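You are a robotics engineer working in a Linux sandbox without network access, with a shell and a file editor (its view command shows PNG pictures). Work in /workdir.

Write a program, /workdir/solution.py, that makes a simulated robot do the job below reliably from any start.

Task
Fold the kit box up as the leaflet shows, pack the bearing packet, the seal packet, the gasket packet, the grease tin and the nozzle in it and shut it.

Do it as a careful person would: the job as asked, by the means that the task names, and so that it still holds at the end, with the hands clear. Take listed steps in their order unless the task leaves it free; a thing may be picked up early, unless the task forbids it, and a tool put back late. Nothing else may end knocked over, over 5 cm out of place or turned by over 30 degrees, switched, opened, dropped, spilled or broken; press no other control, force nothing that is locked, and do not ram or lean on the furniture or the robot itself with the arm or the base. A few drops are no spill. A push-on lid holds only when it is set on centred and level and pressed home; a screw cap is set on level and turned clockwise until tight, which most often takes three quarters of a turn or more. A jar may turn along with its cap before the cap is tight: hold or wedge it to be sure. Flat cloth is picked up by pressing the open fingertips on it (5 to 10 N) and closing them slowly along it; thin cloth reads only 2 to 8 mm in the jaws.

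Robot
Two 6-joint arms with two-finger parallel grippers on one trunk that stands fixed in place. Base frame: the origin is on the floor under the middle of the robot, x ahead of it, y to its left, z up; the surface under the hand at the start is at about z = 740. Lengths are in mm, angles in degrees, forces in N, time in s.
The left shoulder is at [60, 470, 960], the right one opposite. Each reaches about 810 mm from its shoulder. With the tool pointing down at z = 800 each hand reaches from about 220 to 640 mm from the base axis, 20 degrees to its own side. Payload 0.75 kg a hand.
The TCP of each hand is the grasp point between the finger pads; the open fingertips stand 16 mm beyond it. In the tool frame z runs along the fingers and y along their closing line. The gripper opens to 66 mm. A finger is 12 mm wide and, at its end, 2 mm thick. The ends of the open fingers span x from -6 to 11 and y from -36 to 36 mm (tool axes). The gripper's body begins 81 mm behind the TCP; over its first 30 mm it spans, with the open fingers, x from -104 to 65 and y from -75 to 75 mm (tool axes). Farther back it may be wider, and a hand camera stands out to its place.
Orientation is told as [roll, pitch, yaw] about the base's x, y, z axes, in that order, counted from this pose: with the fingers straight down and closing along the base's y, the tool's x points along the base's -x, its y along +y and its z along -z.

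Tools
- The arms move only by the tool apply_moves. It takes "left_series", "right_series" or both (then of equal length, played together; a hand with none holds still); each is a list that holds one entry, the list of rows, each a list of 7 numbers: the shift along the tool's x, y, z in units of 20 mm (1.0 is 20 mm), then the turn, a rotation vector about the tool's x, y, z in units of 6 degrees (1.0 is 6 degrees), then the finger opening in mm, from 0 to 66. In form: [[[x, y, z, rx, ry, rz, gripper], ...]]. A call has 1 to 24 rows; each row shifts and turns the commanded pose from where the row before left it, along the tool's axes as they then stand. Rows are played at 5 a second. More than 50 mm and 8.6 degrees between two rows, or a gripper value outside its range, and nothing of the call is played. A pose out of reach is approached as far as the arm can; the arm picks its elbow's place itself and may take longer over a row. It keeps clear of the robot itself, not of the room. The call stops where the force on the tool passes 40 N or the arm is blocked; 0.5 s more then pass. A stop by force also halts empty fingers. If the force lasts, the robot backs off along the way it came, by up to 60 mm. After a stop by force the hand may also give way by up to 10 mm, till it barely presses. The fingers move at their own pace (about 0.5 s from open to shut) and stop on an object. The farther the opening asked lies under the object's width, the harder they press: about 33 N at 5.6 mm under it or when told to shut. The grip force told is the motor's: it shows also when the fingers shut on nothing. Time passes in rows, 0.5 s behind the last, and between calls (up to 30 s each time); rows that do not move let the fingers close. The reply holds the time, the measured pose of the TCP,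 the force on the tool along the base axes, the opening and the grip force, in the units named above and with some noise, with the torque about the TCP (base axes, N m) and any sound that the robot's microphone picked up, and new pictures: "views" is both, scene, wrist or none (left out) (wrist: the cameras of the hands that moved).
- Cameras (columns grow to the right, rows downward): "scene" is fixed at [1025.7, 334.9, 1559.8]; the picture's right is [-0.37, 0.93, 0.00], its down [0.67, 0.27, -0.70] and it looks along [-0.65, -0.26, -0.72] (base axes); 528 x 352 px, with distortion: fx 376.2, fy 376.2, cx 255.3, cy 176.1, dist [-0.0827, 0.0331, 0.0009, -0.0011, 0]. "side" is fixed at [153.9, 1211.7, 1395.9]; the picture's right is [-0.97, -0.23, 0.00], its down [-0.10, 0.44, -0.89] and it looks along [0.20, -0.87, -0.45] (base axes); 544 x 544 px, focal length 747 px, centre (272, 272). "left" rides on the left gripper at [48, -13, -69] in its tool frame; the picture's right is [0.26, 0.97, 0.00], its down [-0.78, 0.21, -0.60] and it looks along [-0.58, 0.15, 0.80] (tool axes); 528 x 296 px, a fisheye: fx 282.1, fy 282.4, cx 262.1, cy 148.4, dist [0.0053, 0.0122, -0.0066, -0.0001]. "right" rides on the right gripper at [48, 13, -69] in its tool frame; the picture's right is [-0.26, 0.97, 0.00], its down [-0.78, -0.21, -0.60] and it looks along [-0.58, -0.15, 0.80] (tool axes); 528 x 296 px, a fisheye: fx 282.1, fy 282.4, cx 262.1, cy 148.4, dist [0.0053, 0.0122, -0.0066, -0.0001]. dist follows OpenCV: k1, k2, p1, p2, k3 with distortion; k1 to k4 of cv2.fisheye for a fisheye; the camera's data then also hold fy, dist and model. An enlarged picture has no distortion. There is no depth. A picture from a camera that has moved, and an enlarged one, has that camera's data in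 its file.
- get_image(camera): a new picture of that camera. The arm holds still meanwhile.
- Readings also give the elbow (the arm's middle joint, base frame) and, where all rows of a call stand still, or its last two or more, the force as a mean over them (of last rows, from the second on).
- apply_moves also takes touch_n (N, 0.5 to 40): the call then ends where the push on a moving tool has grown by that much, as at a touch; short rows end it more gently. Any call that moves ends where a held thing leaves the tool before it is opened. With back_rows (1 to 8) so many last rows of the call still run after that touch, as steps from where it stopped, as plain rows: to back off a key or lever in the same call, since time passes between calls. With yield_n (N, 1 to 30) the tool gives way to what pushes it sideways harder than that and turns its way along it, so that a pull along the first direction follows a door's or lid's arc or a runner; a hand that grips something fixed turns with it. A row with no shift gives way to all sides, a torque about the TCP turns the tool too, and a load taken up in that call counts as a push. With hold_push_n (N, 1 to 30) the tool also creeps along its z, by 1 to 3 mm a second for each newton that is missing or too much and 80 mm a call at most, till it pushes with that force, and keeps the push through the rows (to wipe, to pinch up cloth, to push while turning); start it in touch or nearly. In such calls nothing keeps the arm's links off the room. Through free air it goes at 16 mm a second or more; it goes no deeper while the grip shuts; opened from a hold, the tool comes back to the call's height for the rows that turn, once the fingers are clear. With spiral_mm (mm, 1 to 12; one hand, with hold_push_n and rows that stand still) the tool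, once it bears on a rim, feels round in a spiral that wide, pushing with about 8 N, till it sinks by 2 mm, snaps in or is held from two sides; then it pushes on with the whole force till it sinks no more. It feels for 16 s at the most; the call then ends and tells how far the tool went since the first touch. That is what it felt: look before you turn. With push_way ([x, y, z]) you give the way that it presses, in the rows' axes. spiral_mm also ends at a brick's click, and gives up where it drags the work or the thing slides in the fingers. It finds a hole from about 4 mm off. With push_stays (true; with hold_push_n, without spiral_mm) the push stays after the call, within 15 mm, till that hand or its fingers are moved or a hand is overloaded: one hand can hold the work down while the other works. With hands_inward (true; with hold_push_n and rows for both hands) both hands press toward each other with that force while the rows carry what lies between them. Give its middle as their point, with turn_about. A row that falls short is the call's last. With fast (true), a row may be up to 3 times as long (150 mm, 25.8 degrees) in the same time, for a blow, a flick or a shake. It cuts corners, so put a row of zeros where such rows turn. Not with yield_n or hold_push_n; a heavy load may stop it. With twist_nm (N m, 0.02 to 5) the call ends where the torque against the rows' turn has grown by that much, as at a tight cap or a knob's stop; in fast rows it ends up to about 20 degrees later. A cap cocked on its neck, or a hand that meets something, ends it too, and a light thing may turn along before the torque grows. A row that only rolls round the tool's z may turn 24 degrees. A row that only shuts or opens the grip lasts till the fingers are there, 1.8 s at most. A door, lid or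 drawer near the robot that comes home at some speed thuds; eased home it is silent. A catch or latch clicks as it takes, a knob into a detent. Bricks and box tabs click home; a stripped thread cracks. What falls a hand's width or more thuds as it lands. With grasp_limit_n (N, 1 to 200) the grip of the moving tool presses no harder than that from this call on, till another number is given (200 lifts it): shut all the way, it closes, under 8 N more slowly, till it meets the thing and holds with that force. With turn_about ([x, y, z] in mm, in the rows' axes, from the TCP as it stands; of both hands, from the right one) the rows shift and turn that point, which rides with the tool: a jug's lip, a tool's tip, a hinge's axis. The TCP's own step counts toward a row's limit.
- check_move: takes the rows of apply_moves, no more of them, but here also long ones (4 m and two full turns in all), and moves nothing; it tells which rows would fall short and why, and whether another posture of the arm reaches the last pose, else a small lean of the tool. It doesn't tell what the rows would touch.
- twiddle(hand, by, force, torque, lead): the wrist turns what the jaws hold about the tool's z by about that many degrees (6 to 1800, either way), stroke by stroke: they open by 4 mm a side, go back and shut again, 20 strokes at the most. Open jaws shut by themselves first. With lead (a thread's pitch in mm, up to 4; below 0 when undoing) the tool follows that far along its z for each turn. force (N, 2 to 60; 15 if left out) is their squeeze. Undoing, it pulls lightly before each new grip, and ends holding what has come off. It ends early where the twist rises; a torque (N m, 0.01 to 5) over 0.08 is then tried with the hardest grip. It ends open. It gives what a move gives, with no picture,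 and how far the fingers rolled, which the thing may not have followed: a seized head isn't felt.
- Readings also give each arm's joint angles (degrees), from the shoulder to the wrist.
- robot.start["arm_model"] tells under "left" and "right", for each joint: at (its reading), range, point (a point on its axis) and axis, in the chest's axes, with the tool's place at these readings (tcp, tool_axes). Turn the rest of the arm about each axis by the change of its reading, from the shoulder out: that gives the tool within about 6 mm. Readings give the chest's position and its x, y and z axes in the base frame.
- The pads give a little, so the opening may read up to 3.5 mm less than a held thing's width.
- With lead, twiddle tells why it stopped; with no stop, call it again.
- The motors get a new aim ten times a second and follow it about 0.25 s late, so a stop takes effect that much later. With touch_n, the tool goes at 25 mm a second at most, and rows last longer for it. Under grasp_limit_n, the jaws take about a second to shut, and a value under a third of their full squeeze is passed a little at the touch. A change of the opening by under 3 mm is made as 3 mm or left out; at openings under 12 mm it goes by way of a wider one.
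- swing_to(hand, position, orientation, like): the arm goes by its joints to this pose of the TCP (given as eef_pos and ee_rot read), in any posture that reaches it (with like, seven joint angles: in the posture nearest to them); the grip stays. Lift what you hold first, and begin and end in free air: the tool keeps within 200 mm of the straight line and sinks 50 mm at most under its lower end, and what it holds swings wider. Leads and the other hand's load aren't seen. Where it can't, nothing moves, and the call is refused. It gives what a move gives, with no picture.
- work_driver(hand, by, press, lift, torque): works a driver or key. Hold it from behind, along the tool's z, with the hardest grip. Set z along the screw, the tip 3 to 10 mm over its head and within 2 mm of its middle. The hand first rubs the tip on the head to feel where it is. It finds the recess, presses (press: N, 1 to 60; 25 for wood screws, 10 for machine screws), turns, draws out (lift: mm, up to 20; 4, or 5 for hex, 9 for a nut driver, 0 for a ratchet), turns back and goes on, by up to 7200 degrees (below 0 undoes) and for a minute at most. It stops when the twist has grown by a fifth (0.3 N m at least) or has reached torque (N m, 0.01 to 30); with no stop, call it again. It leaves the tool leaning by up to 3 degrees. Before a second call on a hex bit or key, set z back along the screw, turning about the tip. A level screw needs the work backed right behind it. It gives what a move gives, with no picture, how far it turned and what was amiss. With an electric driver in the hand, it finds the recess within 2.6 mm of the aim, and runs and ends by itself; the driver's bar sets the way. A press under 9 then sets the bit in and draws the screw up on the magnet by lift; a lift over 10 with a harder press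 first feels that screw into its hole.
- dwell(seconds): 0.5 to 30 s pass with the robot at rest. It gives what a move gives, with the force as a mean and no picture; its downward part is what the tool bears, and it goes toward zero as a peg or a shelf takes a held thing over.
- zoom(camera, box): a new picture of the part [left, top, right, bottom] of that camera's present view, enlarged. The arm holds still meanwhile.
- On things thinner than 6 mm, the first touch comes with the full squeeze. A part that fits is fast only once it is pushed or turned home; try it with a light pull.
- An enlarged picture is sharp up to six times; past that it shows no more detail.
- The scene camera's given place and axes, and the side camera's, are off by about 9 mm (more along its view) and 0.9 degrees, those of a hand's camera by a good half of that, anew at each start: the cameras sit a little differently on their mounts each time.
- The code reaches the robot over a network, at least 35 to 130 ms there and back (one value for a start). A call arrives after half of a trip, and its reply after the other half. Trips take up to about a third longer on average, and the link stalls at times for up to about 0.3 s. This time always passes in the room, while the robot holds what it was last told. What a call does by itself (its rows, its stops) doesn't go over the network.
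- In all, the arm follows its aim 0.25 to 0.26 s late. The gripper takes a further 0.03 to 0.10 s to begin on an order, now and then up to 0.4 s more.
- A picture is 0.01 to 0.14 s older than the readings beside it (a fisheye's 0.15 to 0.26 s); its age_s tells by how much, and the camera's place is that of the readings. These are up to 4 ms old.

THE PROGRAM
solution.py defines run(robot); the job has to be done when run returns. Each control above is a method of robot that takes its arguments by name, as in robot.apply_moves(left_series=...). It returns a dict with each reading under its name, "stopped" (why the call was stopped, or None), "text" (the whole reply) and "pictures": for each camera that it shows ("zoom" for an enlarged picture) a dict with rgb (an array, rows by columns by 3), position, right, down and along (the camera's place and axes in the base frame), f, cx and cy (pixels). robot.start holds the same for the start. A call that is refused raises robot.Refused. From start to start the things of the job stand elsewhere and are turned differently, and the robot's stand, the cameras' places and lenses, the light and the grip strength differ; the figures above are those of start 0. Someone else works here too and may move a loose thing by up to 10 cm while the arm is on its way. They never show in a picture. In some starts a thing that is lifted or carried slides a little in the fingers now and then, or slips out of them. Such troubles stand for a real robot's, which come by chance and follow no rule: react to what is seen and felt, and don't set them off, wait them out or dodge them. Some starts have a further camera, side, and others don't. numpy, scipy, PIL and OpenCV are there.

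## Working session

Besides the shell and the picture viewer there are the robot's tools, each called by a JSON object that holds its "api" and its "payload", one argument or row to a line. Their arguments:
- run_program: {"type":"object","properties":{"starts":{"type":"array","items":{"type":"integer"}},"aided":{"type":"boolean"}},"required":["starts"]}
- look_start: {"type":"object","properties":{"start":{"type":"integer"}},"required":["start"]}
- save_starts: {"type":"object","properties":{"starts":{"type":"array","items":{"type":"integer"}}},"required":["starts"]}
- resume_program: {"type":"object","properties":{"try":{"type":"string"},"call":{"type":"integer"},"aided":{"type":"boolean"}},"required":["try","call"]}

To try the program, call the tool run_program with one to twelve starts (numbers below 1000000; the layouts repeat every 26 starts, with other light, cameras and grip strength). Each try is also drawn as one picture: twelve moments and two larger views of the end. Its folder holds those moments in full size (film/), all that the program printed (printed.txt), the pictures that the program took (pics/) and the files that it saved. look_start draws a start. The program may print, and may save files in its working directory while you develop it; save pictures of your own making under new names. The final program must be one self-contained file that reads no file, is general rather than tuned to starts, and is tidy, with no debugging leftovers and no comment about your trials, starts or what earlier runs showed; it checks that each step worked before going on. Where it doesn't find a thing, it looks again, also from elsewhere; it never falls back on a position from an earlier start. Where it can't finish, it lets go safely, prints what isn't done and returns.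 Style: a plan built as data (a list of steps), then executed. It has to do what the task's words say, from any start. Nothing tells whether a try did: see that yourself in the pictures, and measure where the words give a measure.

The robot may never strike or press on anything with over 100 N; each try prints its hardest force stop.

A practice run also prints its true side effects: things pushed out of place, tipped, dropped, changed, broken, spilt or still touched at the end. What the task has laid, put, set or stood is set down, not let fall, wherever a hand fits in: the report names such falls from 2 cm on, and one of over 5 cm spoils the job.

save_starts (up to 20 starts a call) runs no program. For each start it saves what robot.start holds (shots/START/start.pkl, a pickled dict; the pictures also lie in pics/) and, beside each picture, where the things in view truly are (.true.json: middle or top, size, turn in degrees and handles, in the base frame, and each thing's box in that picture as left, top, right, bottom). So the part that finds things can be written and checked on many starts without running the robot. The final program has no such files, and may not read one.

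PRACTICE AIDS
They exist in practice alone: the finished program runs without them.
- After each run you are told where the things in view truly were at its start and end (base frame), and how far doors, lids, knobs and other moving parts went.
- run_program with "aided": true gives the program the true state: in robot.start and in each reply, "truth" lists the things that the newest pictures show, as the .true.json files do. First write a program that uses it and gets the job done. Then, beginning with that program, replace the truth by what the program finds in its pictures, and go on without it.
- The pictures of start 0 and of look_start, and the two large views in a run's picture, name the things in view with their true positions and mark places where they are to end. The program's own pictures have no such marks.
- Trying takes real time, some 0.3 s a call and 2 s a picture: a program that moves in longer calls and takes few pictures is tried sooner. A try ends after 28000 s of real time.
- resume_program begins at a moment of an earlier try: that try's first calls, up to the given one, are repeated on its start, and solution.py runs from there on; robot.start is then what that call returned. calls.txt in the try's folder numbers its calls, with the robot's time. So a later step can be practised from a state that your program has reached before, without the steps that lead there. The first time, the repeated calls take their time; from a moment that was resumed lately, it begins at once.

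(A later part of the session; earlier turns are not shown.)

```bash
cd /workdir; cat dev/job.py dev/parts.py dev/plan.py dev/devkit.py dev/calib.py
```

```text
# ---------------------------------------------------------------- the job's state

HOME_X = 395.0
HOVER = 75.0
CREASE_PAIRS = [("front wall", "inner wall"), ("back wall", "lid")]


class Job:
    """The robot, and what it knows of the box and the parts.

    The fore arm is the one on the front wall's side, the aft arm the one on the lid's."""

    def __init__(self, robot):
        self.rig = Rig(robot, self.obstacles)
        self.parts = kit()
        self.surveys = []
        self.guesses, self.finished = [{}], set()
        self.box = self.home = self.fore = self.aft = None
        self.calibrated = self.retrying = False

    def adopt(self, box):
        self.box, self.home = box, vec(HOME_X, 0, 90 - 90 * box.flip)
        self.fore, self.aft = self.rig.arms[::box.flip]

    def obstacles(self, but=None):
        """Points on the parts, and on the box's edges as they were seen and as they are expected."""
        points = [np.zeros((1, 3))] + [on_bench(*part.place)(part.outside) for part in self.parts.values()
                                       if part.place is not None and part is not but]
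        for guess in self.guesses + [{}] * (self.guesses != [{}]) if self.box else []:
            points.append(carried_by(stacked(Box(self.box.place, {**self.box.angles, **guess})), EDGE_PANEL, EDGE_POINT))
        return np.vstack(points)

    def make_way(self, arm):
        """Take the other hand to its rest, unless it is holding something down."""
        other = self.fore if arm is self.aft else self.aft
        if not np.any(other.push) and np.linalg.norm(other.pose().p - rest_pose(other).p) > 30:
            self.rig.travel(other, rest_pose(other))

    def expect(self, *guesses):
        """Name the creases that are being worked, with the angles at which the next look may find them."""
        self.guesses = list(guesses)

    def look(self, arm, y=None):
        """Look at the box from two sides, and from farther off if it isn't where it was. Gives the pictures."""
        self.make_way(arm)
        y = (50 if arm is self.fore else -180) if y is None else y
        distance = 310 + max(self.obstacles()[:, 2].max() - BENCH_Z - 70, 0)
        shots, best = [], (None, 0.0)
        for views, reach, swing in ((((10, -5), (-45, -135)), 55, 9), (((-10, -70),), 130, 30)):
            poses = [look_pose(arm, self.box.at(x, y), distance + reach - 55, heading, -20) for x, heading in views]
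            for pose in sorted(poses, key=lambda pose: np.linalg.norm(pose.minus(arm.target())[3:])):
                self.rig.travel(arm, pose, 66, rest=1)
                shots.append((*self.rig.picture(arm), arm.fingers))
            sights = [Sight(*shot) for shot in shots]
            for guess in self.guesses:
                loose = [name for name in FLAPS if name not in self.finished and name != "wall top"]
                pairs = [pair for pair in CREASE_PAIRS if pair[0] in guess and pair[0] in loose]
                worked = pairs + [(name,) for name in loose if name in guess and name not in sum(pairs, ())]
                found = track_box(Box(self.box.place, {**self.box.angles, **guess}), sights, loose, worked, reach, swing)
                best = max(best, found, key=lambda entry: entry[1])
            if best[1] > 0.72:
                break
        log_look(self, arm, best, len(shots))  # dev
        if best[1] < 0.55:
            raise Failed("the box can't be made out")
        self.box.place, self.box.angles, self.guesses = best[0].place, best[0].angles, [{}]
        return shots

    def free_hands(self):
        """Let go of whatever is held, back both hands out the way their fingers point, and take them to their rests."""
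        for arm in sorted(self.rig.arms, key=lambda arm: np.linalg.norm(arm.push)):
            for _ in range(3):
                try:
                    here = arm.pose()
                    if clearance(here, arm.width, self.obstacles()) < 30 or here(TIP)[2] < BENCH_Z + 60:
                        opening = min(arm.width + 12, 66) if arm.width > 1.5 else arm.grip
                        self.rig.move(arm, here.shifted(-2 * here.R[:, 2]), opening, rest=2)
                        self.rig.move(arm, here.shifted(-55 * here.R[:, 2] + 10 * EZ), pace=12)
                    self.rig.travel(arm, rest_pose(arm))
                    break
                except (Failed, self.rig.robot.Refused):
                    continue


# ---------------------------------------------------------------- finding the parts

def ring(radius, height):
    return [(radius * np.cos(a), radius * np.sin(a), height) for a in np.linspace(0, 2 * np.pi, 24, endpoint=False)]


def disc(radius):
    return cv2.getStructuringElement(cv2.MORPH_ELLIPSE, (2 * int(radius) + 1,) * 2)


def block(size):
    return [(x * size[0] / 2, y * size[1] / 2, z * size[2]) for x in (-1, 1) for y in (-1, 1) for z in (0, 1)]


class Part:
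    """A thing to be packed: its size, its colour, its place in the box and where it was last seen (x, y, turn)."""

    def __init__(self, name, size, colour, slot, tips, shape=None):
        self.name, self.size, self.colour, self.slot, self.tips = name, vec(*size), colour, slot, tips
        self.round = shape is not None
        self.shape = np.array(shape or block(size), float)
        self.outside = np.array(sum((ring(size[0] / 2, z) for z in (2, size[2])), []) if self.round else
                                [(a + b) / 2 for a in self.shape for b in self.shape])
        self.place, self.packed = None, False

    def yaws(self):
        return [0] if self.round else np.arange(0, 90 if self.size[0] == self.size[1] else 180, 3.0)


def kit():
    return {part.name: part for part in [
        Part("bearing packet", (46, 46, 28), "yellow", (-44, 19), 7),
        Part("seal packet", (40, 40, 26), "blue", (6, 22), 7),
        Part("gasket packet", (36, 52, 18), "red", (51, 16), 4),
        Part("grease tin", (43, 43, 22), "green and white", (-33, -37), 6, ring(20.3, 22)),
        Part("nozzle", (34, 34, 30), "black", (28, -38), 2.5, ring(17, 0) + ring(17, 9) + ring(6, 30))]}


def colour_maps(rgb):
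    """For each colour that matters, how far each pixel has it."""
    smooth = cv2.GaussianBlur(rgb.astype("f4") / 255, (0, 0), 0.7)
    hue, strength, light = np.moveaxis(cv2.cvtColor(smooth, cv2.COLOR_RGB2HSV), -1, 0)
    lit = light > 0.1
    bench = (hue > 95) & (hue < 178) & (strength > 0.14) & lit
    card = (hue > 16) & (hue < 64) & (strength > 0.22) & (strength < np.where(hue > 43, 0.62, 0.85)) & lit
    usual = np.median(light[(bench | card) & (light > 0.25)]) if np.any((bench | card) & (light > 0.25)) else 0.5
    streaks = cv2.morphologyEx(smooth[..., 2], cv2.MORPH_TOPHAT, np.ones((9, 9), "u1")) / usual
    greenness = smooth[..., 1] / (smooth[..., 0] + smooth[..., 2] + 0.1)
    vivid = bench & (light > 0.6 * usual) & (greenness > 1.2 * np.median(np.r_[greenness[bench], 0.75]))
    maps = {"yellow": (hue > 43) & (hue < 72) & (strength > 0.62) & lit,
            "blue": (hue > 200) & (hue < 250) & (strength > 0.5) & lit,
            "red": ((hue > 340) | (hue < 12)) & (strength > 0.55) & lit,
            "black": (light < 0.62 * usual) & (strength * light < 0.075) & ~((bench | card) & (strength > 0.3)),
            "green and white": vivid | (streaks > 0.1) | ((strength < 0.17) & (light > usual)),
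            "bench": bench, "card": card, "ground": bench | card, "thing": ~(bench | card), "seen": light >= 0}
    maps["packet"] = maps["yellow"] | maps["blue"] | maps["red"]
    return {name: pixels.astype("f4") for name, pixels in maps.items()}


def finger_mask(pictures):
    """The pixels that the open fingers cover in all pictures of a hand's camera."""
    dark = (np.mean([colour_maps(rgb)["black"] for rgb in pictures], 0) > 0.7).astype("u1")
    return cv2.dilate(cv2.morphologyEx(dark, cv2.MORPH_OPEN, np.ones((5, 5), "u1")), np.ones((7, 7), "u1")).astype("f4")


class Survey(View):
    """A hand camera's picture, sorted by colour."""

    def __init__(self, picture, pose, fingers):
        super().__init__(picture, pose)
        self.maps = {name: pixels * (1 - fingers) for name, pixels in colour_maps(self.rgb).items()}

    def from_above(self, middle, reach, step, height, *colours):
        """These colours' maps, laid on a level square about 'middle'."""
        xs, ys = np.meshgrid(*[np.arange(-reach, reach + step / 2, step)] * 2, indexing="ij")
        pixels = self.project(np.dstack([xs + middle[0], ys + middle[1], xs * 0 + BENCH_Z + height]))
        return [sample(self.maps[colour], pixels, 0) for colour in colours]

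    def match(self, part, near, reach, step, floor, yaws):
        """For each turn and each place within 'reach' of a point, how well the part's outline fits there: 1 is perfect."""
        eye, half, level = self.pose.p, int(54 / step), floor + part.shape[:, 2].mean()
        own, body, ground, seen, packet = self.from_above(near, reach + 54, step, level, part.colour, "thing", "ground", "seen", "packet")
        if part.round:
            own = body = cv2.morphologyEx(own, cv2.MORPH_CLOSE, disc(8 / step)) - 2 * packet
        for yaw in yaws:
            corners = on_bench(*near, yaw)(part.shape + floor * EZ)
            corners = eye + (corners - eye) * (eye[2] - BENCH_Z - level) / (eye[2] - corners[:, 2:])
            hull = cv2.convexHull(np.round(((corners[:, 1::-1] - near[::-1]) / step + half) * 8).astype("i4"))
            inside = cv2.fillConvexPoly(np.zeros((2 * half + 1,) * 2, "u1"), hull, 1, shift=3)
            rim = cv2.dilate(inside, disc(7 / step)) - inside
            filled, coloured, spilt, clear, around = (
                cv2.matchTemplate(image, (mask / mask.sum()).astype("f4"), cv2.TM_CCORR)
                for image, mask in ((body, inside), (own, inside), (body, rim), (ground, rim), (seen, rim)))
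            yield ((filled - (1.4 if part.round else 0.7) * np.abs(spilt)) * np.clip(coloured / 0.3, 0, 1) * np.clip(clear / (0.6 * around + 0.01), 0, 1)
                   * np.clip(around * 5 - 3, 0, 1))

    def fit_part(self, part, near, floor):
        scores = np.array(list(self.match(part, near, 16, 1.0, floor, part.yaws())))
        k, i, j = np.unravel_index(np.argmax(scores), scores.shape)
        return scores.max(), np.r_[near + (i - 16, j - 16), part.yaws()[k]]

    def find_part(self, part, middle, reach, floor=0.0):
        """How well the part fits at the best place within 'reach' of a point, and that place."""
        step, found = 2.0, [(0.0, None)]
        votes = next(self.match(part, middle[:2], reach, step, floor, [0]))
        for _ in range(3):
            i, j = np.unravel_index(np.argmax(votes), votes.shape)
            if votes[i, j] > 0.2:
                found.append(self.fit_part(part, middle[:2] + vec(i, j) * step - reach, floor))
            cv2.circle(votes, (int(j), int(i)), 20, 0, -1)
        score, place = max(found, key=lambda entry: entry[0])
        return self.fit_part(part, place[:2], floor) if score > 0.4 else (score, place)


# ---------------------------------------------------------------- the plan

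def rest(job):
    for arm in job.rig.arms:
        job.rig.travel(arm, rest_pose(arm))


PLAN = [
    ("find the blank", find_blank_first),
    ("learn the arms' errors from it", calibrate),
    ("find the parts", find_parts),
    ("clear the working place", clear_bench),
    ("slide the blank there", centre_box),
    ("fold the near side up", raise_flap, "near side", 160, 80),
    ("crease the far side", break_far_crease),
    ("fold the far side up", raise_flap, "far side", 160, 80),
    ("stand the near side upright again", raise_flap, "near side", 160, 79),
    ("fold the front ears in", fold_ears, "front", 82),
    ("fold the back ears in", fold_ears, "back", 83),
    ("crease the inner wall", raise_flap, "inner wall", 125, 55),
    ("crease the wall top", crease_wall_top),
    ("fold the front wall up", raise_front_wall),
    ("fold the wall top and the inner wall down till the tabs click", lock_front_wall),
    ("crease the lid flap", raise_flap, "lid flap", 142, 70),
    ("crease the near wing", raise_flap, "near wing", 162, 85.5),
    ("crease the far wing", raise_flap, "far wing", 162, 85.5),
    ("fold the back wall up", raise_back_wall),
    ("pack the bearing packet", pack, "bearing packet"),
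    ("pack the seal packet", pack, "seal packet"),
    ("pack the gasket packet", pack, "gasket packet"),
    ("pack the grease tin", pack, "grease tin"),
    ("pack the nozzle", pack, "nozzle"),
    ("shut the lid", shut_lid),
    ("take the hands clear", rest),
]
TRIES = 4


def attempt(job, words, step, *arguments):
    """Do one step; after a mishap let go, look at the box afresh and try again. False if it can't be done."""
    for tries in range(TRIES):
        try:
            job.retrying = tries > 0
            if job.retrying:
                job.free_hands()
                if job.calibrated:
                    job.look(job.fore, -50)
            step(job, *arguments)
            return True
        except (Failed, job.rig.robot.Refused) as trouble:
            print(f"{words}: {trouble}")
            log("TROUBLE", job.rig.robot.n, words, "-", str(trouble)[:150], [f"{f.name}:{f.lineno}" for f in traceback.extract_tb(trouble.__traceback__)[2:-1]])  # dev
    return False


def run(robot):
    job = Job(robot)
    for number, step in enumerate(PLAN):
        if skip_step(job, number): continue  # dev
        if not attempt(job, *step):
            job.free_hands()
            print("Not done: " + "; ".join(words for words, *_ in PLAN[number:]))
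            return
    print("The box is folded, packed and shut.")


# ---------------------------------------------------------------- DEV ONLY
import pickle, time, os, traceback
np.set_printoptions(precision=1, suppress=True, linewidth=220)
RESUME = None; STOP_AT = 99; TRACE = True; HOOKS = {}
def log(*a):
    with open('log.txt','a') as f: print(*a,file=f)
AB={n:''.join(w[0] for w in n.split()).upper() for n in FLAPS};AB.update({'front wall':'FW','far wing':'Fw','near wing':'Nw','lid':'LID','lid flap':'FL'})
def own_name(n,flip):
    a,b=('far','near')[::flip];return n.replace('lid wing','wing').replace('left',a).replace('right',b)
class Spy:
    def __init__(s,robot): s.r=robot;s.start=robot.start;s.Refused=robot.Refused;s.n=0;s.truth=robot.start.get('truth');s.known={t['name']:t for t in s.truth or []};s.shots=[];s.gauge=None;s.fresh={}
    def __getattr__(s,name):
        def f(**kw):
            s.n+=1
            try: r=getattr(s.r,name)(**kw)
            except s.Refused as e: log('   REFUSED',s.n,name,str(e)[:200]);raise
            if r.get('truth'):
                s.truth=r['truth'];s.known.update({t['name']:t for t in s.truth});s.fresh.update({t['name']:s.n for t in s.truth})
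            if name in('apply_moves','swing_to','dwell'):
                ex=[x for x in r['text'].split('\n') if not x.startswith(('left_','right_','chest','t:','left joints','right joints','stops so far'))]
                if any(ex) or r['stopped']: log('   !!',s.n,*[e[:120] for e in ex])
            return r
        return f
def true_frame(spy):
    t=spy.known['kit box'];return on_bench(t['centre'][0],t['centre'][1],t['yaw']+180)
def true_place(spy):
    b=spy.gauge*true_frame(spy);return vec(b.p[0],b.p[1],np.degrees(np.arctan2(b.R[1,0],b.R[0,0])))
def true_angles(job,since):
    spy=job.rig.robot;return {own_name(n[8:],job.box.flip):t['now'] for n,t in spy.known.items() if 'now' in t and spy.fresh.get(n,0)>=since}
def keep_shot(rig,arm,picture):
    c=arm.pose()*arm.mount();rig.robot.shots.append((rig.robot.n,arm.name,{k:v for k,v in picture.items() if k!='rgb'},cv2.imencode('.png',picture['rgb'])[1],(c.p,c.R),dict(rig.robot.known)))
def log_look(job,arm,best,count):
    spy=job.rig.robot;box,share=best;worked=set(job.guesses[0])
    spy.shots.append(('look',spy.n,count,job.box.place.copy(),dict(job.box.angles),job.guesses))
    if not spy.known: return log(spy.n,'look',arm.name[0],box.place.round(),round(share,2),*[f'{AB[k]}={box.angles[k]:.0f}' for k in FLAPS if k in worked or abs(box.angles[k]-job.box.angles[k])>4])
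    ta=true_angles(job,spy.n-5);e=box.place-true_place(spy);e[2]=wrap(e[2])
    log(spy.n,'look',arm.name[0],box.place.round().astype(int),'e',e.round(1),round(share,2),'WIDE'*(count>2),*[f"{AB[k]}={box.angles[k]:.0f}/{ta.get(k,np.nan):.0f}"+'!'*int(abs(box.angles[k]-ta.get(k,box.angles[k]))>6) for k in FLAPS if k in worked or abs(box.angles[k]-ta.get(k,job.box.angles[k]))>6])
def part_error(job,part,place):
    spy=job.rig.robot
    if place is None or part.name not in spy.known: return ''
    t=spy.known[part.name];return (place[:2]-spy.gauge(t['centre'])[:2]).round().astype(int),*(['tilt',t['tilt']] if t.get('tilt',0)>5 else [])
def log_parts(job,scores):
    log(job.rig.robot.n,'parts',*[f"{p.name[:4]} {None if p.place is None else p.place[:2].round().astype(int)} {s:.2f} {' '.join(map(str,part_error(job,p,p.place)))};" for p,s in scores.items()])
def log_close(job,part,score,place):
    log(job.rig.robot.n,'see',part.name[:4],None if place is None else place.round().astype(int),round(float(score),2),*part_error(job,part,place))
def trace(job,tag):
    spy=job.rig.robot
    if not spy.known or not TRACE: return
    spy.get_image(camera='scene');ta=true_angles(job,spy.n);inv=Box(true_place(spy)).base().inverse()
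    log(spy.n,' ~',tag,true_place(spy).round().astype(int),*[f'{AB[k]}={v:.0f}' for k,v in sorted(ta.items()) if abs(v)>2],'|',*[f"{a.name[0]} {inv(a.pose()(TIP)).round().astype(int)} e{(inv.R@(a.pose()(TIP)-a.target()(TIP))).round().astype(int)} w{a.width} g{a.squeeze}" for a in (job.fore,job.aft) if a.pose().p[2]<950])
def plain(v): return ('Pose',v.p,v.R) if isinstance(v,Pose) else v
def unplain(v): return Pose(*v[1:]) if isinstance(v,tuple) and len(v)==3 and isinstance(v[0],str) else v
def checkpoint(job,number):
    rig=job.rig;rig.take(rig.robot.dwell(seconds=0.5));spy=rig.robot
    st=dict(arms={a.name:{k:plain(v) for k,v in a.__dict__.items()} for a in rig.arms},n=spy.n,gauge=plain(spy.gauge),known=spy.known,place=job.box.place,angles=job.box.angles,guesses=job.guesses,finished=job.finished,
        parts={n:(p.place,p.packed) for n,p in job.parts.items()},surveys=[(dict(v.lens,rgb=v.rgb),plain(v.pose)) for v in job.surveys[-10:]])
    pickle.dump(st,open(f'ck{number}.pkl','wb'))
def restore(job,path):
    st=pickle.load(open(path,'rb'));rig=job.rig;spy=rig.robot
    for a in rig.arms: a.__dict__.update({k:unplain(v) for k,v in st['arms'][a.name].items()})
    spy.n,spy.gauge,spy.known=st['n'],unplain(st['gauge']),st['known'] if spy.known else {}
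    job.adopt(Box(st['place'],st['angles']));job.guesses=st['guesses'];job.finished=st.get('finished',set());job.calibrated=True
    for n,(pl,pk) in st['parts'].items(): job.parts[n].place,job.parts[n].packed=pl,pk
    job.surveys=[Survey(p,unplain(c),rig.left.fingers) for p,c in st['surveys']]
T0=time.time()
def skip_step(job,number):
    spy=job.rig.robot
    if RESUME and number<=RESUME[1]:
        if number==RESUME[1]: restore(job,f'/workdir/runs/{RESUME[0]}/ck{number}.pkl');log('RESUMED',*RESUME);HOOKS.get(number,lambda job:0)(job)
        return number<RESUME[1]
    if number>STOP_AT: return True
    if number==2 and spy.known: spy.gauge=on_bench(*job.box.place)*true_frame(spy).inverse()
    if number>=2: checkpoint(job,number)
    if number==STOP_AT: log('STOP',number,'call',spy.n);return True
    log(f'== {number} @{spy.n} {time.time()-T0:.0f}s',PLAN[number][0]);HOOKS.get(number,lambda job:0)(job)
real_run=run
def run(robot):
    spy=Spy(robot)
    try: real_run(spy)
    except Exception: log(traceback.format_exc());print('EXCEPTION')
    log(f'END @{spy.n} {time.time()-T0:.0f}s cpu {time.process_time():.0f}')
    pickle.dump(spy.shots,open('shots.pkl','wb'))


def rest_pose(arm):
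    return Pose([290, 400 * arm.sign, 960], DOWN)


def look_pose(arm, point, distance, heading, slant, roll=0.0):
    """A tool pose whose camera sees 'point' above the fingertips from 'distance' away, tipped outward as far as the reach asks."""
    R, mount = turn(EZ, heading * arm.sign) @ turn(EY, slant) @ turn(EX, roll * arm.sign) @ DOWN, arm.mount()
    upright = Pose(point - R @ (mount.p + distance * mount.R @ unit(vec(0, -0.1, 1))), R)
    poses = [upright.about(point, np.cross(arm.away(point), EZ), tilt) for tilt in (0, 5, -5, 10, -10, 15, -15, 20, 25, 30, 35, 40)]
    return min(poses, key=lambda pose: max(arm.strain([pose]), 0.85) + (pose.p[0] < 215 and pose.p[2] < 905 and abs(pose.p[1]) < 330))


CALIBRATION_LOOKS = [(0, 0, 300, 0), (-55, -10, 260, 12), (-110, -5, 240, -10), (-150, -25, 230, 15), (-60, -25, 215, -20),
                     (20, -15, 230, 10)]


def find_blank_first(job):
    """Look for the flat blank with the fixed cameras, and with the hands' too if those don't show it well."""
    rig = job.rig
    for arm in rig.arms:
        rig.swing(arm, rest_pose(arm))
    views = [View(rig.robot.get_image(camera=name)["pictures"][name]) for name in ("scene", "side") if name in rig.robot.start["pictures"]]
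    place, score = find_blank(views)
    if score < 0.45:
        for arm in rig.arms:
            rig.travel(arm, look_pose(arm, vec(420, 40 * arm.sign, BENCH_Z), 420, -60, -5), 66, rest=1)
            views.append(View(*rig.picture(arm)))
            rig.travel(arm, rest_pose(arm))
        place, score = find_blank(views)
    log("blank", place, score)  # dev
    if score < 0.15:
        raise Failed("the blank isn't to be seen")
    job.adopt(Box(place))


def calibrate(job):
    """Look at the flat blank from all sides with both hands, which tells the arms' errors and the blank's place."""
    rig, place, looks, fingers = job.rig, job.box.place, [], []
    for arm in rig.arms:
        pictures = []
        for k, (heading, slant, distance, roll) in enumerate(CALIBRATION_LOOKS):
            blank = on_bench(*place)
            point = max((blank(vec(x, y, 0)) for x in (-1, 1) for y in (20, -130)), key=lambda p: p[1] * arm.sign)
            rig.travel(arm, look_pose(arm, np.maximum(point, (340, -999, 0)), distance, heading, slant, roll), 66, rest=1)
            view = View(rig.picture(arm)[0])
            pictures.append(view.rgb)
            if k == 0:
                offset, information, share = fit_fingers(view, arm.mount(np.zeros(18)), arm.width)
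                log("fingers", offset, share)  # dev
                if share > 0.6:
                    fingers.append((arm, offset, whitener(information, vec(0.3, 0.3, 0.3, 0.1, 0.1, 0.1))))
                    arm.errors[6:12] = offset
            doubt = vec(15, 15, 15, 4, 4, 4) / (1 + k)**0.5
            camera, information, count, share = fit_blank(view, blank.inverse() * arm.pose() * arm.mount(), doubt)
            if count > 60 and share > 0.5:
                looks.append((arm, arm.reading, arm.side, camera, whitener(information, LOOK_SLOP)))
                place, misses = solve_errors(rig.arms, place, looks, fingers)
            else: log("look lost", k, count, share)  # dev
        arm.fingers = finger_mask(pictures)
        rig.travel(arm, rest_pose(arm))
        if sum(look[0] is arm for look in looks) < 3:
            raise Failed(f"the {arm.name} camera doesn't make out the blank")
        log(arm.name, place, arm.errors[:12].round(1).tolist(), misses.std().round(2))  # dev
    job.adopt(Box(place))
    job.calibrated = True
```

```bash
cd /workdir; sed -n 1,330p dev/fold.py
```

```text
# ---------------------------------------------------------------- holding and sliding the box

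PROPS = [((0, 30), (0, -200)), ((0, 100), (60, -140)), ((0, 100), (-60, -140)), ((-40, 60), (-60, -180))]


def rest_angle(peak):
    """The angle that a crease springs back to."""
    return 0.6 * max(peak - 12, 0)


def prop_pose(arm, point, lean=0.0):
    """Shut fingertips on a point, leaning away from the shoulder as far as the reach asks."""
    lean = max(lean, (np.linalg.norm(point[:2] - arm.shoulder[:2]) - 550) / 3.2)
    return placed(point, tool_axes(leaning(arm.away(point), lean), -arm.away(point)), TIP)


def stand_pose(box, point, toward, lean):
    """Shut fingertips on a point of the box, pointing toward its front (1) or back (-1), the camera on the robot's side."""
    return placed(box.at(*point), tool_axes(leaning(box.way(0, toward), lean), box.way(-1, 0)), TIP)


def hold_down(rig, spots, force):
    """Stand shut fingertips on {arm: pose} and press."""
    for arm, pose in spots.items():
        rig.travel(arm, pose.shifted(HOVER * EZ), 0)
    rig.play({arm: rig.line(arm, [pose.shifted(8 * EZ)]) for arm, pose in spots.items()}, rest=1)
    for arm in spots:
        rig.settle(arm, 2)
    rig.play({arm: rig.line(arm, [pose, pose], pace=4, push=[NO_PUSH, -force * EZ]) for arm, pose in spots.items()})


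def lift_off(rig, *arms):
    """Take the press off and rise."""
    rig.play({arm: rig.line(arm, [arm.eased().shifted(up * EZ) for up in (0, 12, HOVER)]) for arm in arms})


def way_home(job):
    """The box at each stage of its way to the working place."""
    step = np.r_[job.home[:2] - job.box.place[:2], wrap(job.home[2] - job.box.place[2])]
    count = int(max(np.linalg.norm(step[:2]), 4 * abs(step[2])) / 8) + 2
    return [Box(job.box.place + step * i / count) for i in range(count + 1)]


def slide_box(job):
    """Slide the box to its working place under the fingertips of both hands."""
    rig, boxes = job.rig, way_home(job)

    def awkwardness(spots):
        tips = [(arm, box.at(*spot)) for arm, spot in zip((job.fore, job.aft), spots) for box in boxes]
        return max(max(np.linalg.norm(tip[:2] - arm.shoulder[:2]) - 660, 5 * (285 - tip[0]), 0) for arm, tip in tips)

    spots = min(PROPS if job.box.angles["front wall"] < 5 else PROPS[::3], key=awkwardness)
    ways = {arm: [prop_pose(arm, box.at(*spot, CARD)) for box in boxes] for arm, spot in zip((job.fore, job.aft), spots)}
    job.make_way(job.fore)
    hold_down(rig, {arm: way[0] for arm, way in ways.items()}, 9)
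    tracks = {}
    for arm, way in ways.items():
        pushes = [3 * unit(b(TIP) - a(TIP) + 1e-6) - 9 * EZ for a, b in zip(way, way[1:])]
        tracks[arm] = [rig.line(arm, [pose], push=push)[-1] for pose, push in zip(way, pushes[:1] + pushes)]
    rig.play(tracks, rest=1)
    for _ in range(2):
        misses = {arm: (way[-1](TIP) - arm.pose()(TIP)) * (1, 1, 0) for arm, way in ways.items()}
        log("   slide miss", *[miss[:2].round() for miss in misses.values()])  # dev
        if max(map(np.linalg.norm, misses.values())) > 5:
            rig.play({arm: rig.line(arm, [way[-1]], push=arm.push + np.clip(misses[arm] / 6, -2, 2)) for arm, way in ways.items()}, rest=2)
    job.box.place = job.home.copy()
    lift_off(rig, *ways)


def centre_box(job, arm=None):
    """Bring the box to its working place if it has strayed."""
    for slides in range(6):
        stray = max(np.linalg.norm(job.box.place[:2] - job.home[:2]), 4 * abs(wrap(job.box.place[2] - job.home[2])))
        if stray < (8 if job.retrying and slides == 0 else 16):
            return
        slide_box(job)
        job.look(arm or job.fore)
    raise Failed("the box doesn't slide to its working place")


# ---------------------------------------------------------------- folding a flap that lies on the bench

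RECESS = 5.8
LEVEL = -2.7
SQUEEZES = [11, 18, 30, 24, 30, 30, 14, 30]
STANCES = {"near side": ((0, 1), 50), "far side": ((0, 1), 45), "inner wall": ((-1, 0), 0), "lid flap": ((-1, 0), 0),
           "near wing": ((0, -1), 0), "far wing": ((0, -1), 0)}


class Straddle:
    """A hand over a crease: one fingertip presses the panel inside it, the other works the flap.

    The hand rolls about the pressing fingertip, which stands 'inside' mm from the crease."""

    def __init__(self, rig, arm, box, name):
        (_, point, out, _), (eye, along) = PANELS[name], STANCES[name]
        self.rig, self.arm, self.eye, self.out = rig, arm, box.way(*eye), box.way(*out)
        self.crease = box.at(*point) + along * self.eye
        self.width, self.angle = FLAP_WIDTH[name.split()[-1]], max(box.angles[name], 0)
        self.press = float(np.clip(25 + 11 * self.out @ arm.away(self.crease), 17, 33 if self.angle < 5 else 26))
        self.inside = self.bias = 0.0
        self.slant = min([*range(0, 25, 2), -4, -8], key=self.strain)

    def strain(self, slant):
        """How hard a whole stroke is for the arm if the hand also leans along the crease by 'slant'."""
        self.slant = slant
        stroke = [self.pose(roll, 66 - 0.7 * roll).shifted(-(5 + roll * (10 + self.angle / 2) / 38) * self.out) for roll in (0, 14, 26, 38)]
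        return max(self.arm.strain([self.pose(0, 66, HOVER).shifted(-5 * self.out)] + stroke), 0.7)

    def pose(self, roll, opening, height=CARD):
        c, s = cos_sin(roll + self.bias)
        tip = self.crease - self.inside * self.out + height * EZ
        axes = tool_axes(leaning(self.out, roll + self.bias) - np.tan(np.radians(self.slant)) * self.eye, self.eye)
        return placed(tip + (c * self.out + s * EZ) * opening / 2, axes, TIP + 4.8 * np.sign(self.slant) * EX)

    def edge(self, roll, angle):
        """The flap's outer corner, across the jaws and up the fingers from the pressing fingertip."""
        (c, s), (cr, sr) = cos_sin(angle), cos_sin(roll)
        corner = vec(self.inside + self.width * c + s * CARD / 2, self.width * s - (1 + c) * CARD / 2)
        return corner @ (cr, sr), corner @ (-sr, cr)

    def opening(self, roll, angle):
        """The opening at which the outer finger holds the flap at this angle."""
        across, up = self.edge(roll, angle)
        at_edge = across - np.tan(np.radians(RECESS)) * max(up, 0)
        if angle < roll + 80:
            return at_edge
        c, s = cos_sin(angle)
        return max(at_edge, (self.inside * s + CARD / 2 * (1 + c)) / max(cos_sin(angle - roll)[1], 0.05))

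    def carried(self, roll):
        """The stage at this roll while the flap's edge doesn't slide on the finger."""
        angles = np.arange(self.angle, 110)
        angle = np.interp(self.edge(LEVEL, self.angle)[1], [self.edge(roll, a)[1] for a in angles], angles)
        return roll, self.opening(roll, angle)

    def go(self, stages, press, grip=None, lead=0.0, **options):
        """Move through (roll, opening) stages; the fingers are told 'grip', or 'lead' mm less than the opening. False if cut short."""
        grips = [float(np.clip(opening - lead, 0, 66)) for _, opening in stages] if grip is None else grip
        try:
            return self.rig.move(self.arm, [self.pose(*stage) for stage in stages], grips, 8, 4.5, -press * EZ, **options)
        except Failed:
            return False

    def land(self, span, press):
        """Come down astride the flap, its edge 'span' mm from the pressing fingertip."""
        self.inside = min(span - self.opening(LEVEL, max(self.angle - 3, 0)), self.width + 1)
        self.rig.travel(self.arm, self.pose(0, 66, HOVER), 66)
        self.rig.move(self.arm, self.pose(LEVEL, 66, 10), 66)
        self.rig.settle(self.arm, 1.5)
        return self.go([(LEVEL, 66)], 0) and self.go([(LEVEL, 66)], press)

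    def leave(self):
        """Ease the press, open the fingers about the pressing one, roll back and rise."""
        width, along = self.arm.width, self.arm.target().R[:, 2]
        roll = np.degrees(np.arctan2(along @ self.out, -along[2])) - self.bias
        self.inside -= (self.arm.pose().p - self.pose(roll, width).p) @ self.out
        self.go([(roll, width)], 9, lead=1)
        self.go([(roll, opening) for opening in np.linspace(width, 66, int((66 - width) / 4) + 2)[1:]] + [(0, 66)], 9)
        self.rig.move(self.arm, [self.pose(0, 66), self.pose(0, 66, HOVER)], 66)

    def catch(self):
        """Close the fingers on the flap's edge. If they miss it, roll toward the finger that slid and try again."""
        for _ in range(4):
            if not self.go([self.carried(LEVEL)], self.press, 46, rest=5, grasp_limit_n=9):
                return False
            if self.arm.width > 53:
                return True
            slid = (self.arm.pose().p - self.pose(LEVEL, self.arm.width).p) @ self.out
            log("   missed", round(self.bias, 1), self.arm.width, "slid", round(slid))  # dev
            self.go([(LEVEL, 66)], 9, rest=2)
            self.bias += 1.4 if slid > 11 else -1.4
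            self.go([(LEVEL, 66)], self.press)
        return False

    def lift(self, squeeze):
        """Catch the edge of a low flap and roll it up as far as the arm reaches."""
        arm = self.arm
        if self.land(63, self.press) and self.catch():
            caught = arm.width  # dev
            breaking = [self.carried(roll) for roll in np.r_[-2, -2, np.arange(-1, 16, 1.5)]]
            if self.go(breaking, self.press, arm.width - 12, grasp_limit_n=squeeze) and arm.squeeze > 3:
                stages = [self.carried(roll) for roll in np.arange(16, 47, 2.0)]
                stages = [stage for stage in stages if arm.solve(self.pose(*stage).shifted(-12 * self.out)) is not None]
                self.go(stages or breaking[-1:], self.press, arm.width - 16, grasp_limit_n=10)
            log("   lift", self.slant, squeeze, round(self.press), "caught", caught, "end", arm.width, arm.squeeze)  # dev
        self.leave()

    def fold(self, peak):
        """Close the fingers on a flap that stands clear of the bench till it is bent to 'peak', or as far as the jaws allow."""
        press = min(self.press, 22)
        if self.land(62, press):
            peak = min(peak, 62 + 3 * self.inside)
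            way = np.linspace((LEVEL, self.angle), (LEVEL, self.angle + 22), 5)
            stages = [(roll, self.opening(roll, angle)) for roll, angle in way]
            if self.go(stages, press, lead=2, rest=1, grasp_limit_n=16):
                if self.arm.width < stages[-1][1] + 5:
                    way = np.r_[np.linspace(way[-1], (33, peak - 22), 10)[1:], np.linspace((33, peak - 22), (29, peak), 5)[1:]]
                    self.go([(roll, self.opening(roll, angle)) for roll, angle in way], press, lead=6, rest=2, grasp_limit_n=30)
                else:
                    self.go([self.carried(roll) for roll in np.arange(0, 45, 2.0)], press, self.arm.width - 10, grasp_limit_n=10)
            log("   fold", round(self.inside), round(peak), "end", self.arm.width, self.arm.squeeze)  # dev
        self.leave()


def raise_flap(job, name, peak, enough):
    """Work a flap that lies on the bench, stroke by stroke, till it rests at 'enough' degrees."""
    arm, stalls = job.aft if PANELS[name][0] == "lid" else job.fore, 0
    for _ in range(10):
        before = job.box.angles[name]
        if before >= enough - 2 * min(stalls, 3):
            return
        centre_box(job, arm)
        job.make_way(arm)
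        hand = Straddle(job.rig, arm, job.box, name)
        if before < 28:
            job.expect({name: before + 15})
            hand.lift(SQUEEZES[stalls % len(SQUEEZES)])
        else:
            job.expect({name: max(before, 65)})
            hand.fold(peak)
        job.look(arm)
        stalls += job.box.angles[name] < before + 5
    raise Failed(f"the {name} doesn't stay up")


def pinch(rig, arm, grasp, opening, squeeze, back=50):
    """Come in along the fingers and shut them on the card."""
    rig.travel(arm, grasp.shifted(-back * grasp.R[:, 2]), opening)
    rig.move(arm, grasp, pace=12)
    rig.move(arm, grasp, 0, rest=2, grasp_limit_n=squeeze)
    log("   pinch", arm.width, arm.squeeze)  # dev


def unpinch(rig, arm, opening, back=50):
    here = arm.target()
    rig.move(arm, here, opening, rest=1)
    rig.move(arm, here.shifted(-back * here.R[:, 2]))


def break_far_crease(job):
    """Hold the far side flat and tip the blank up by the near side, which makes the far crease give."""
    rig, box, arm = job.rig, job.box, job.fore
    if box.angles["far side"] < 6:
        centre_box(job)
        frame = box.frames({"near side": 75})["near side"]
        along = frame.R @ unit(vec(1, -0.45, 0))
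        grasp = placed(frame(vec(-133.2, 40, CARD / 2)) + 26 * along, tool_axes(along, frame.R @ EY), TIP)
        rig.travel(arm, grasp.shifted(-50 * along), 36)
        hold_down(rig, {job.aft: prop_pose(job.aft, box.at(120, -88, CARD), 10)}, 22)
        job.expect({"far side": 10, "near side": box.angles["near side"], "far wing": 10})
        pinch(rig, arm, grasp, 36, 20)
        arc = [grasp.about(box.at(86.5, 0, CARD / 2), np.cross(EZ, box.way(1, 0)), a) for a in np.arange(3, 55, 3)]
        arc = [pose for pose in arc if arm.strain([pose]) < 1.05]
        log("   arc", 3 * len(arc))  # dev
        rig.move(arm, arc, rest=1)
        rig.move(arm, arc[::-2] + [grasp])
        unpinch(rig, arm, 36)
        lift_off(rig, job.aft)
        job.look(arm)
    if box.angles["far side"] < 4:
        raise Failed("the far side's crease hasn't given")


# ---------------------------------------------------------------- the ears

def turn_ear(job, arm, name, peak=150):
    """Pinch an ear by its top edge and swing it in about its crease, with its side upright."""
    rig, box = job.rig, job.box
    side, (x, y), (_, out), _ = PANELS[name]

    def pose(side_angle, angle, eye):
        spot = box.frames({side: side_angle, name: angle})[name](vec(np.sign(x) * 116.5, y + out * 31, CARD / 2))
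        outward, away = box.frames({side: 90, name: angle})[name].R @ (out * EY), arm.away(spot) * (x > 0)
        return placed(spot, tool_axes(0.18 * (outward @ away) * outward + 0.06 * away - EZ, eye * outward), TIP)

    angles = np.linspace(box.angles[name], peak, 19)
    eye = min((1, -1), key=lambda eye: arm.strain(pose(90, angle, eye) for angle in angles))
    pinch(rig, arm, pose(max(box.angles[side], 80), angles[0], eye), 44, 12, 45)
    rig.move(arm, [pose(88, angle, eye) for angle in angles[1:]], spin=8.4, rest=1)
    rig.move(arm, [pose(80, angle, eye) for angle in np.linspace(peak, rest_angle(peak), 9)[1:]], spin=8.4)
    unpinch(rig, arm, 30, 55)


def press_ear(job, arm, name):
    """Sweep an ear on round with one finger and press it toward its side, the other finger outside that."""
    rig, box = job.rig, job.box
    side, (x, y), (_, out), _ = PANELS[name]
    axes = tool_axes(box.way(0, -0.2 * out, -1), box.way(0, out))

    def stages(angles):
        c, s = cos_sin(angles)
        openings = np.maximum(34 * s + 9, 12.5)
        middles = np.sign(x) * (88 + 30 * cos_sin(box.angles[side])[0] + 5 * s - openings / 2)
        return [placed(box.at(*spot, 29), axes, TIP) for spot in zip(middles, y + out * (34 * c + 4))], list(openings)

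    poses, openings = stages(np.linspace(box.angles[name] - 22, 174, 13))
    rig.travel(arm, poses[0].shifted(50 * EZ), openings[0])
    rig.move(arm, poses[0], pace=12)
    rig.move(arm, poses[1:], openings[1:], rest=3, grasp_limit_n=14)
    poses, openings = stages(np.linspace(159, 84, 6))
    rig.move(arm, poses + [poses[-1].shifted(55 * EZ)], openings + openings[-1:])


def fold_ears(job, end, enough):
    """Fold the two ears of one end in, while the other hand holds the box down."""
    arm, holder, spot = (job.fore, job.aft, -170) if end == "front" else (job.aft, job.fore, 150)
    box = job.box
    for turns in range(5):
        low = [name for name in (f"near {end} ear", f"far {end} ear") if box.angles[name] < enough - 3 * max(turns - 2, 0)]
        if not low:
            return
        centre_box(job, arm)
        job.make_way(holder)
        hold_down(job.rig, {holder: prop_pose(holder, box.at(0, spot, CARD))}, 22)
        job.expect({name: 77 if box.angles[name] < 55 else 87 for name in low})
        for name in low:
            (turn_ear if box.angles[name] < 55 else press_ear)(job, arm, name)
        lift_off(job.rig, holder)
        job.look(arm, 50 if end == "front" else -70)
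    raise Failed(f"the {end} ears don't stay in")


# ---------------------------------------------------------------- the front wall

FRONT = ("front wall", "wall top", "inner wall")
LOCKED = {"front wall": 89.5, "wall top": 87, "inner wall": 92}
TRAY = {**{f"{word} {name}": 89.5 for word in SIDES.values() for name in ("side", "front ear")}, "near back ear": 87, "far back ear": 87}
```

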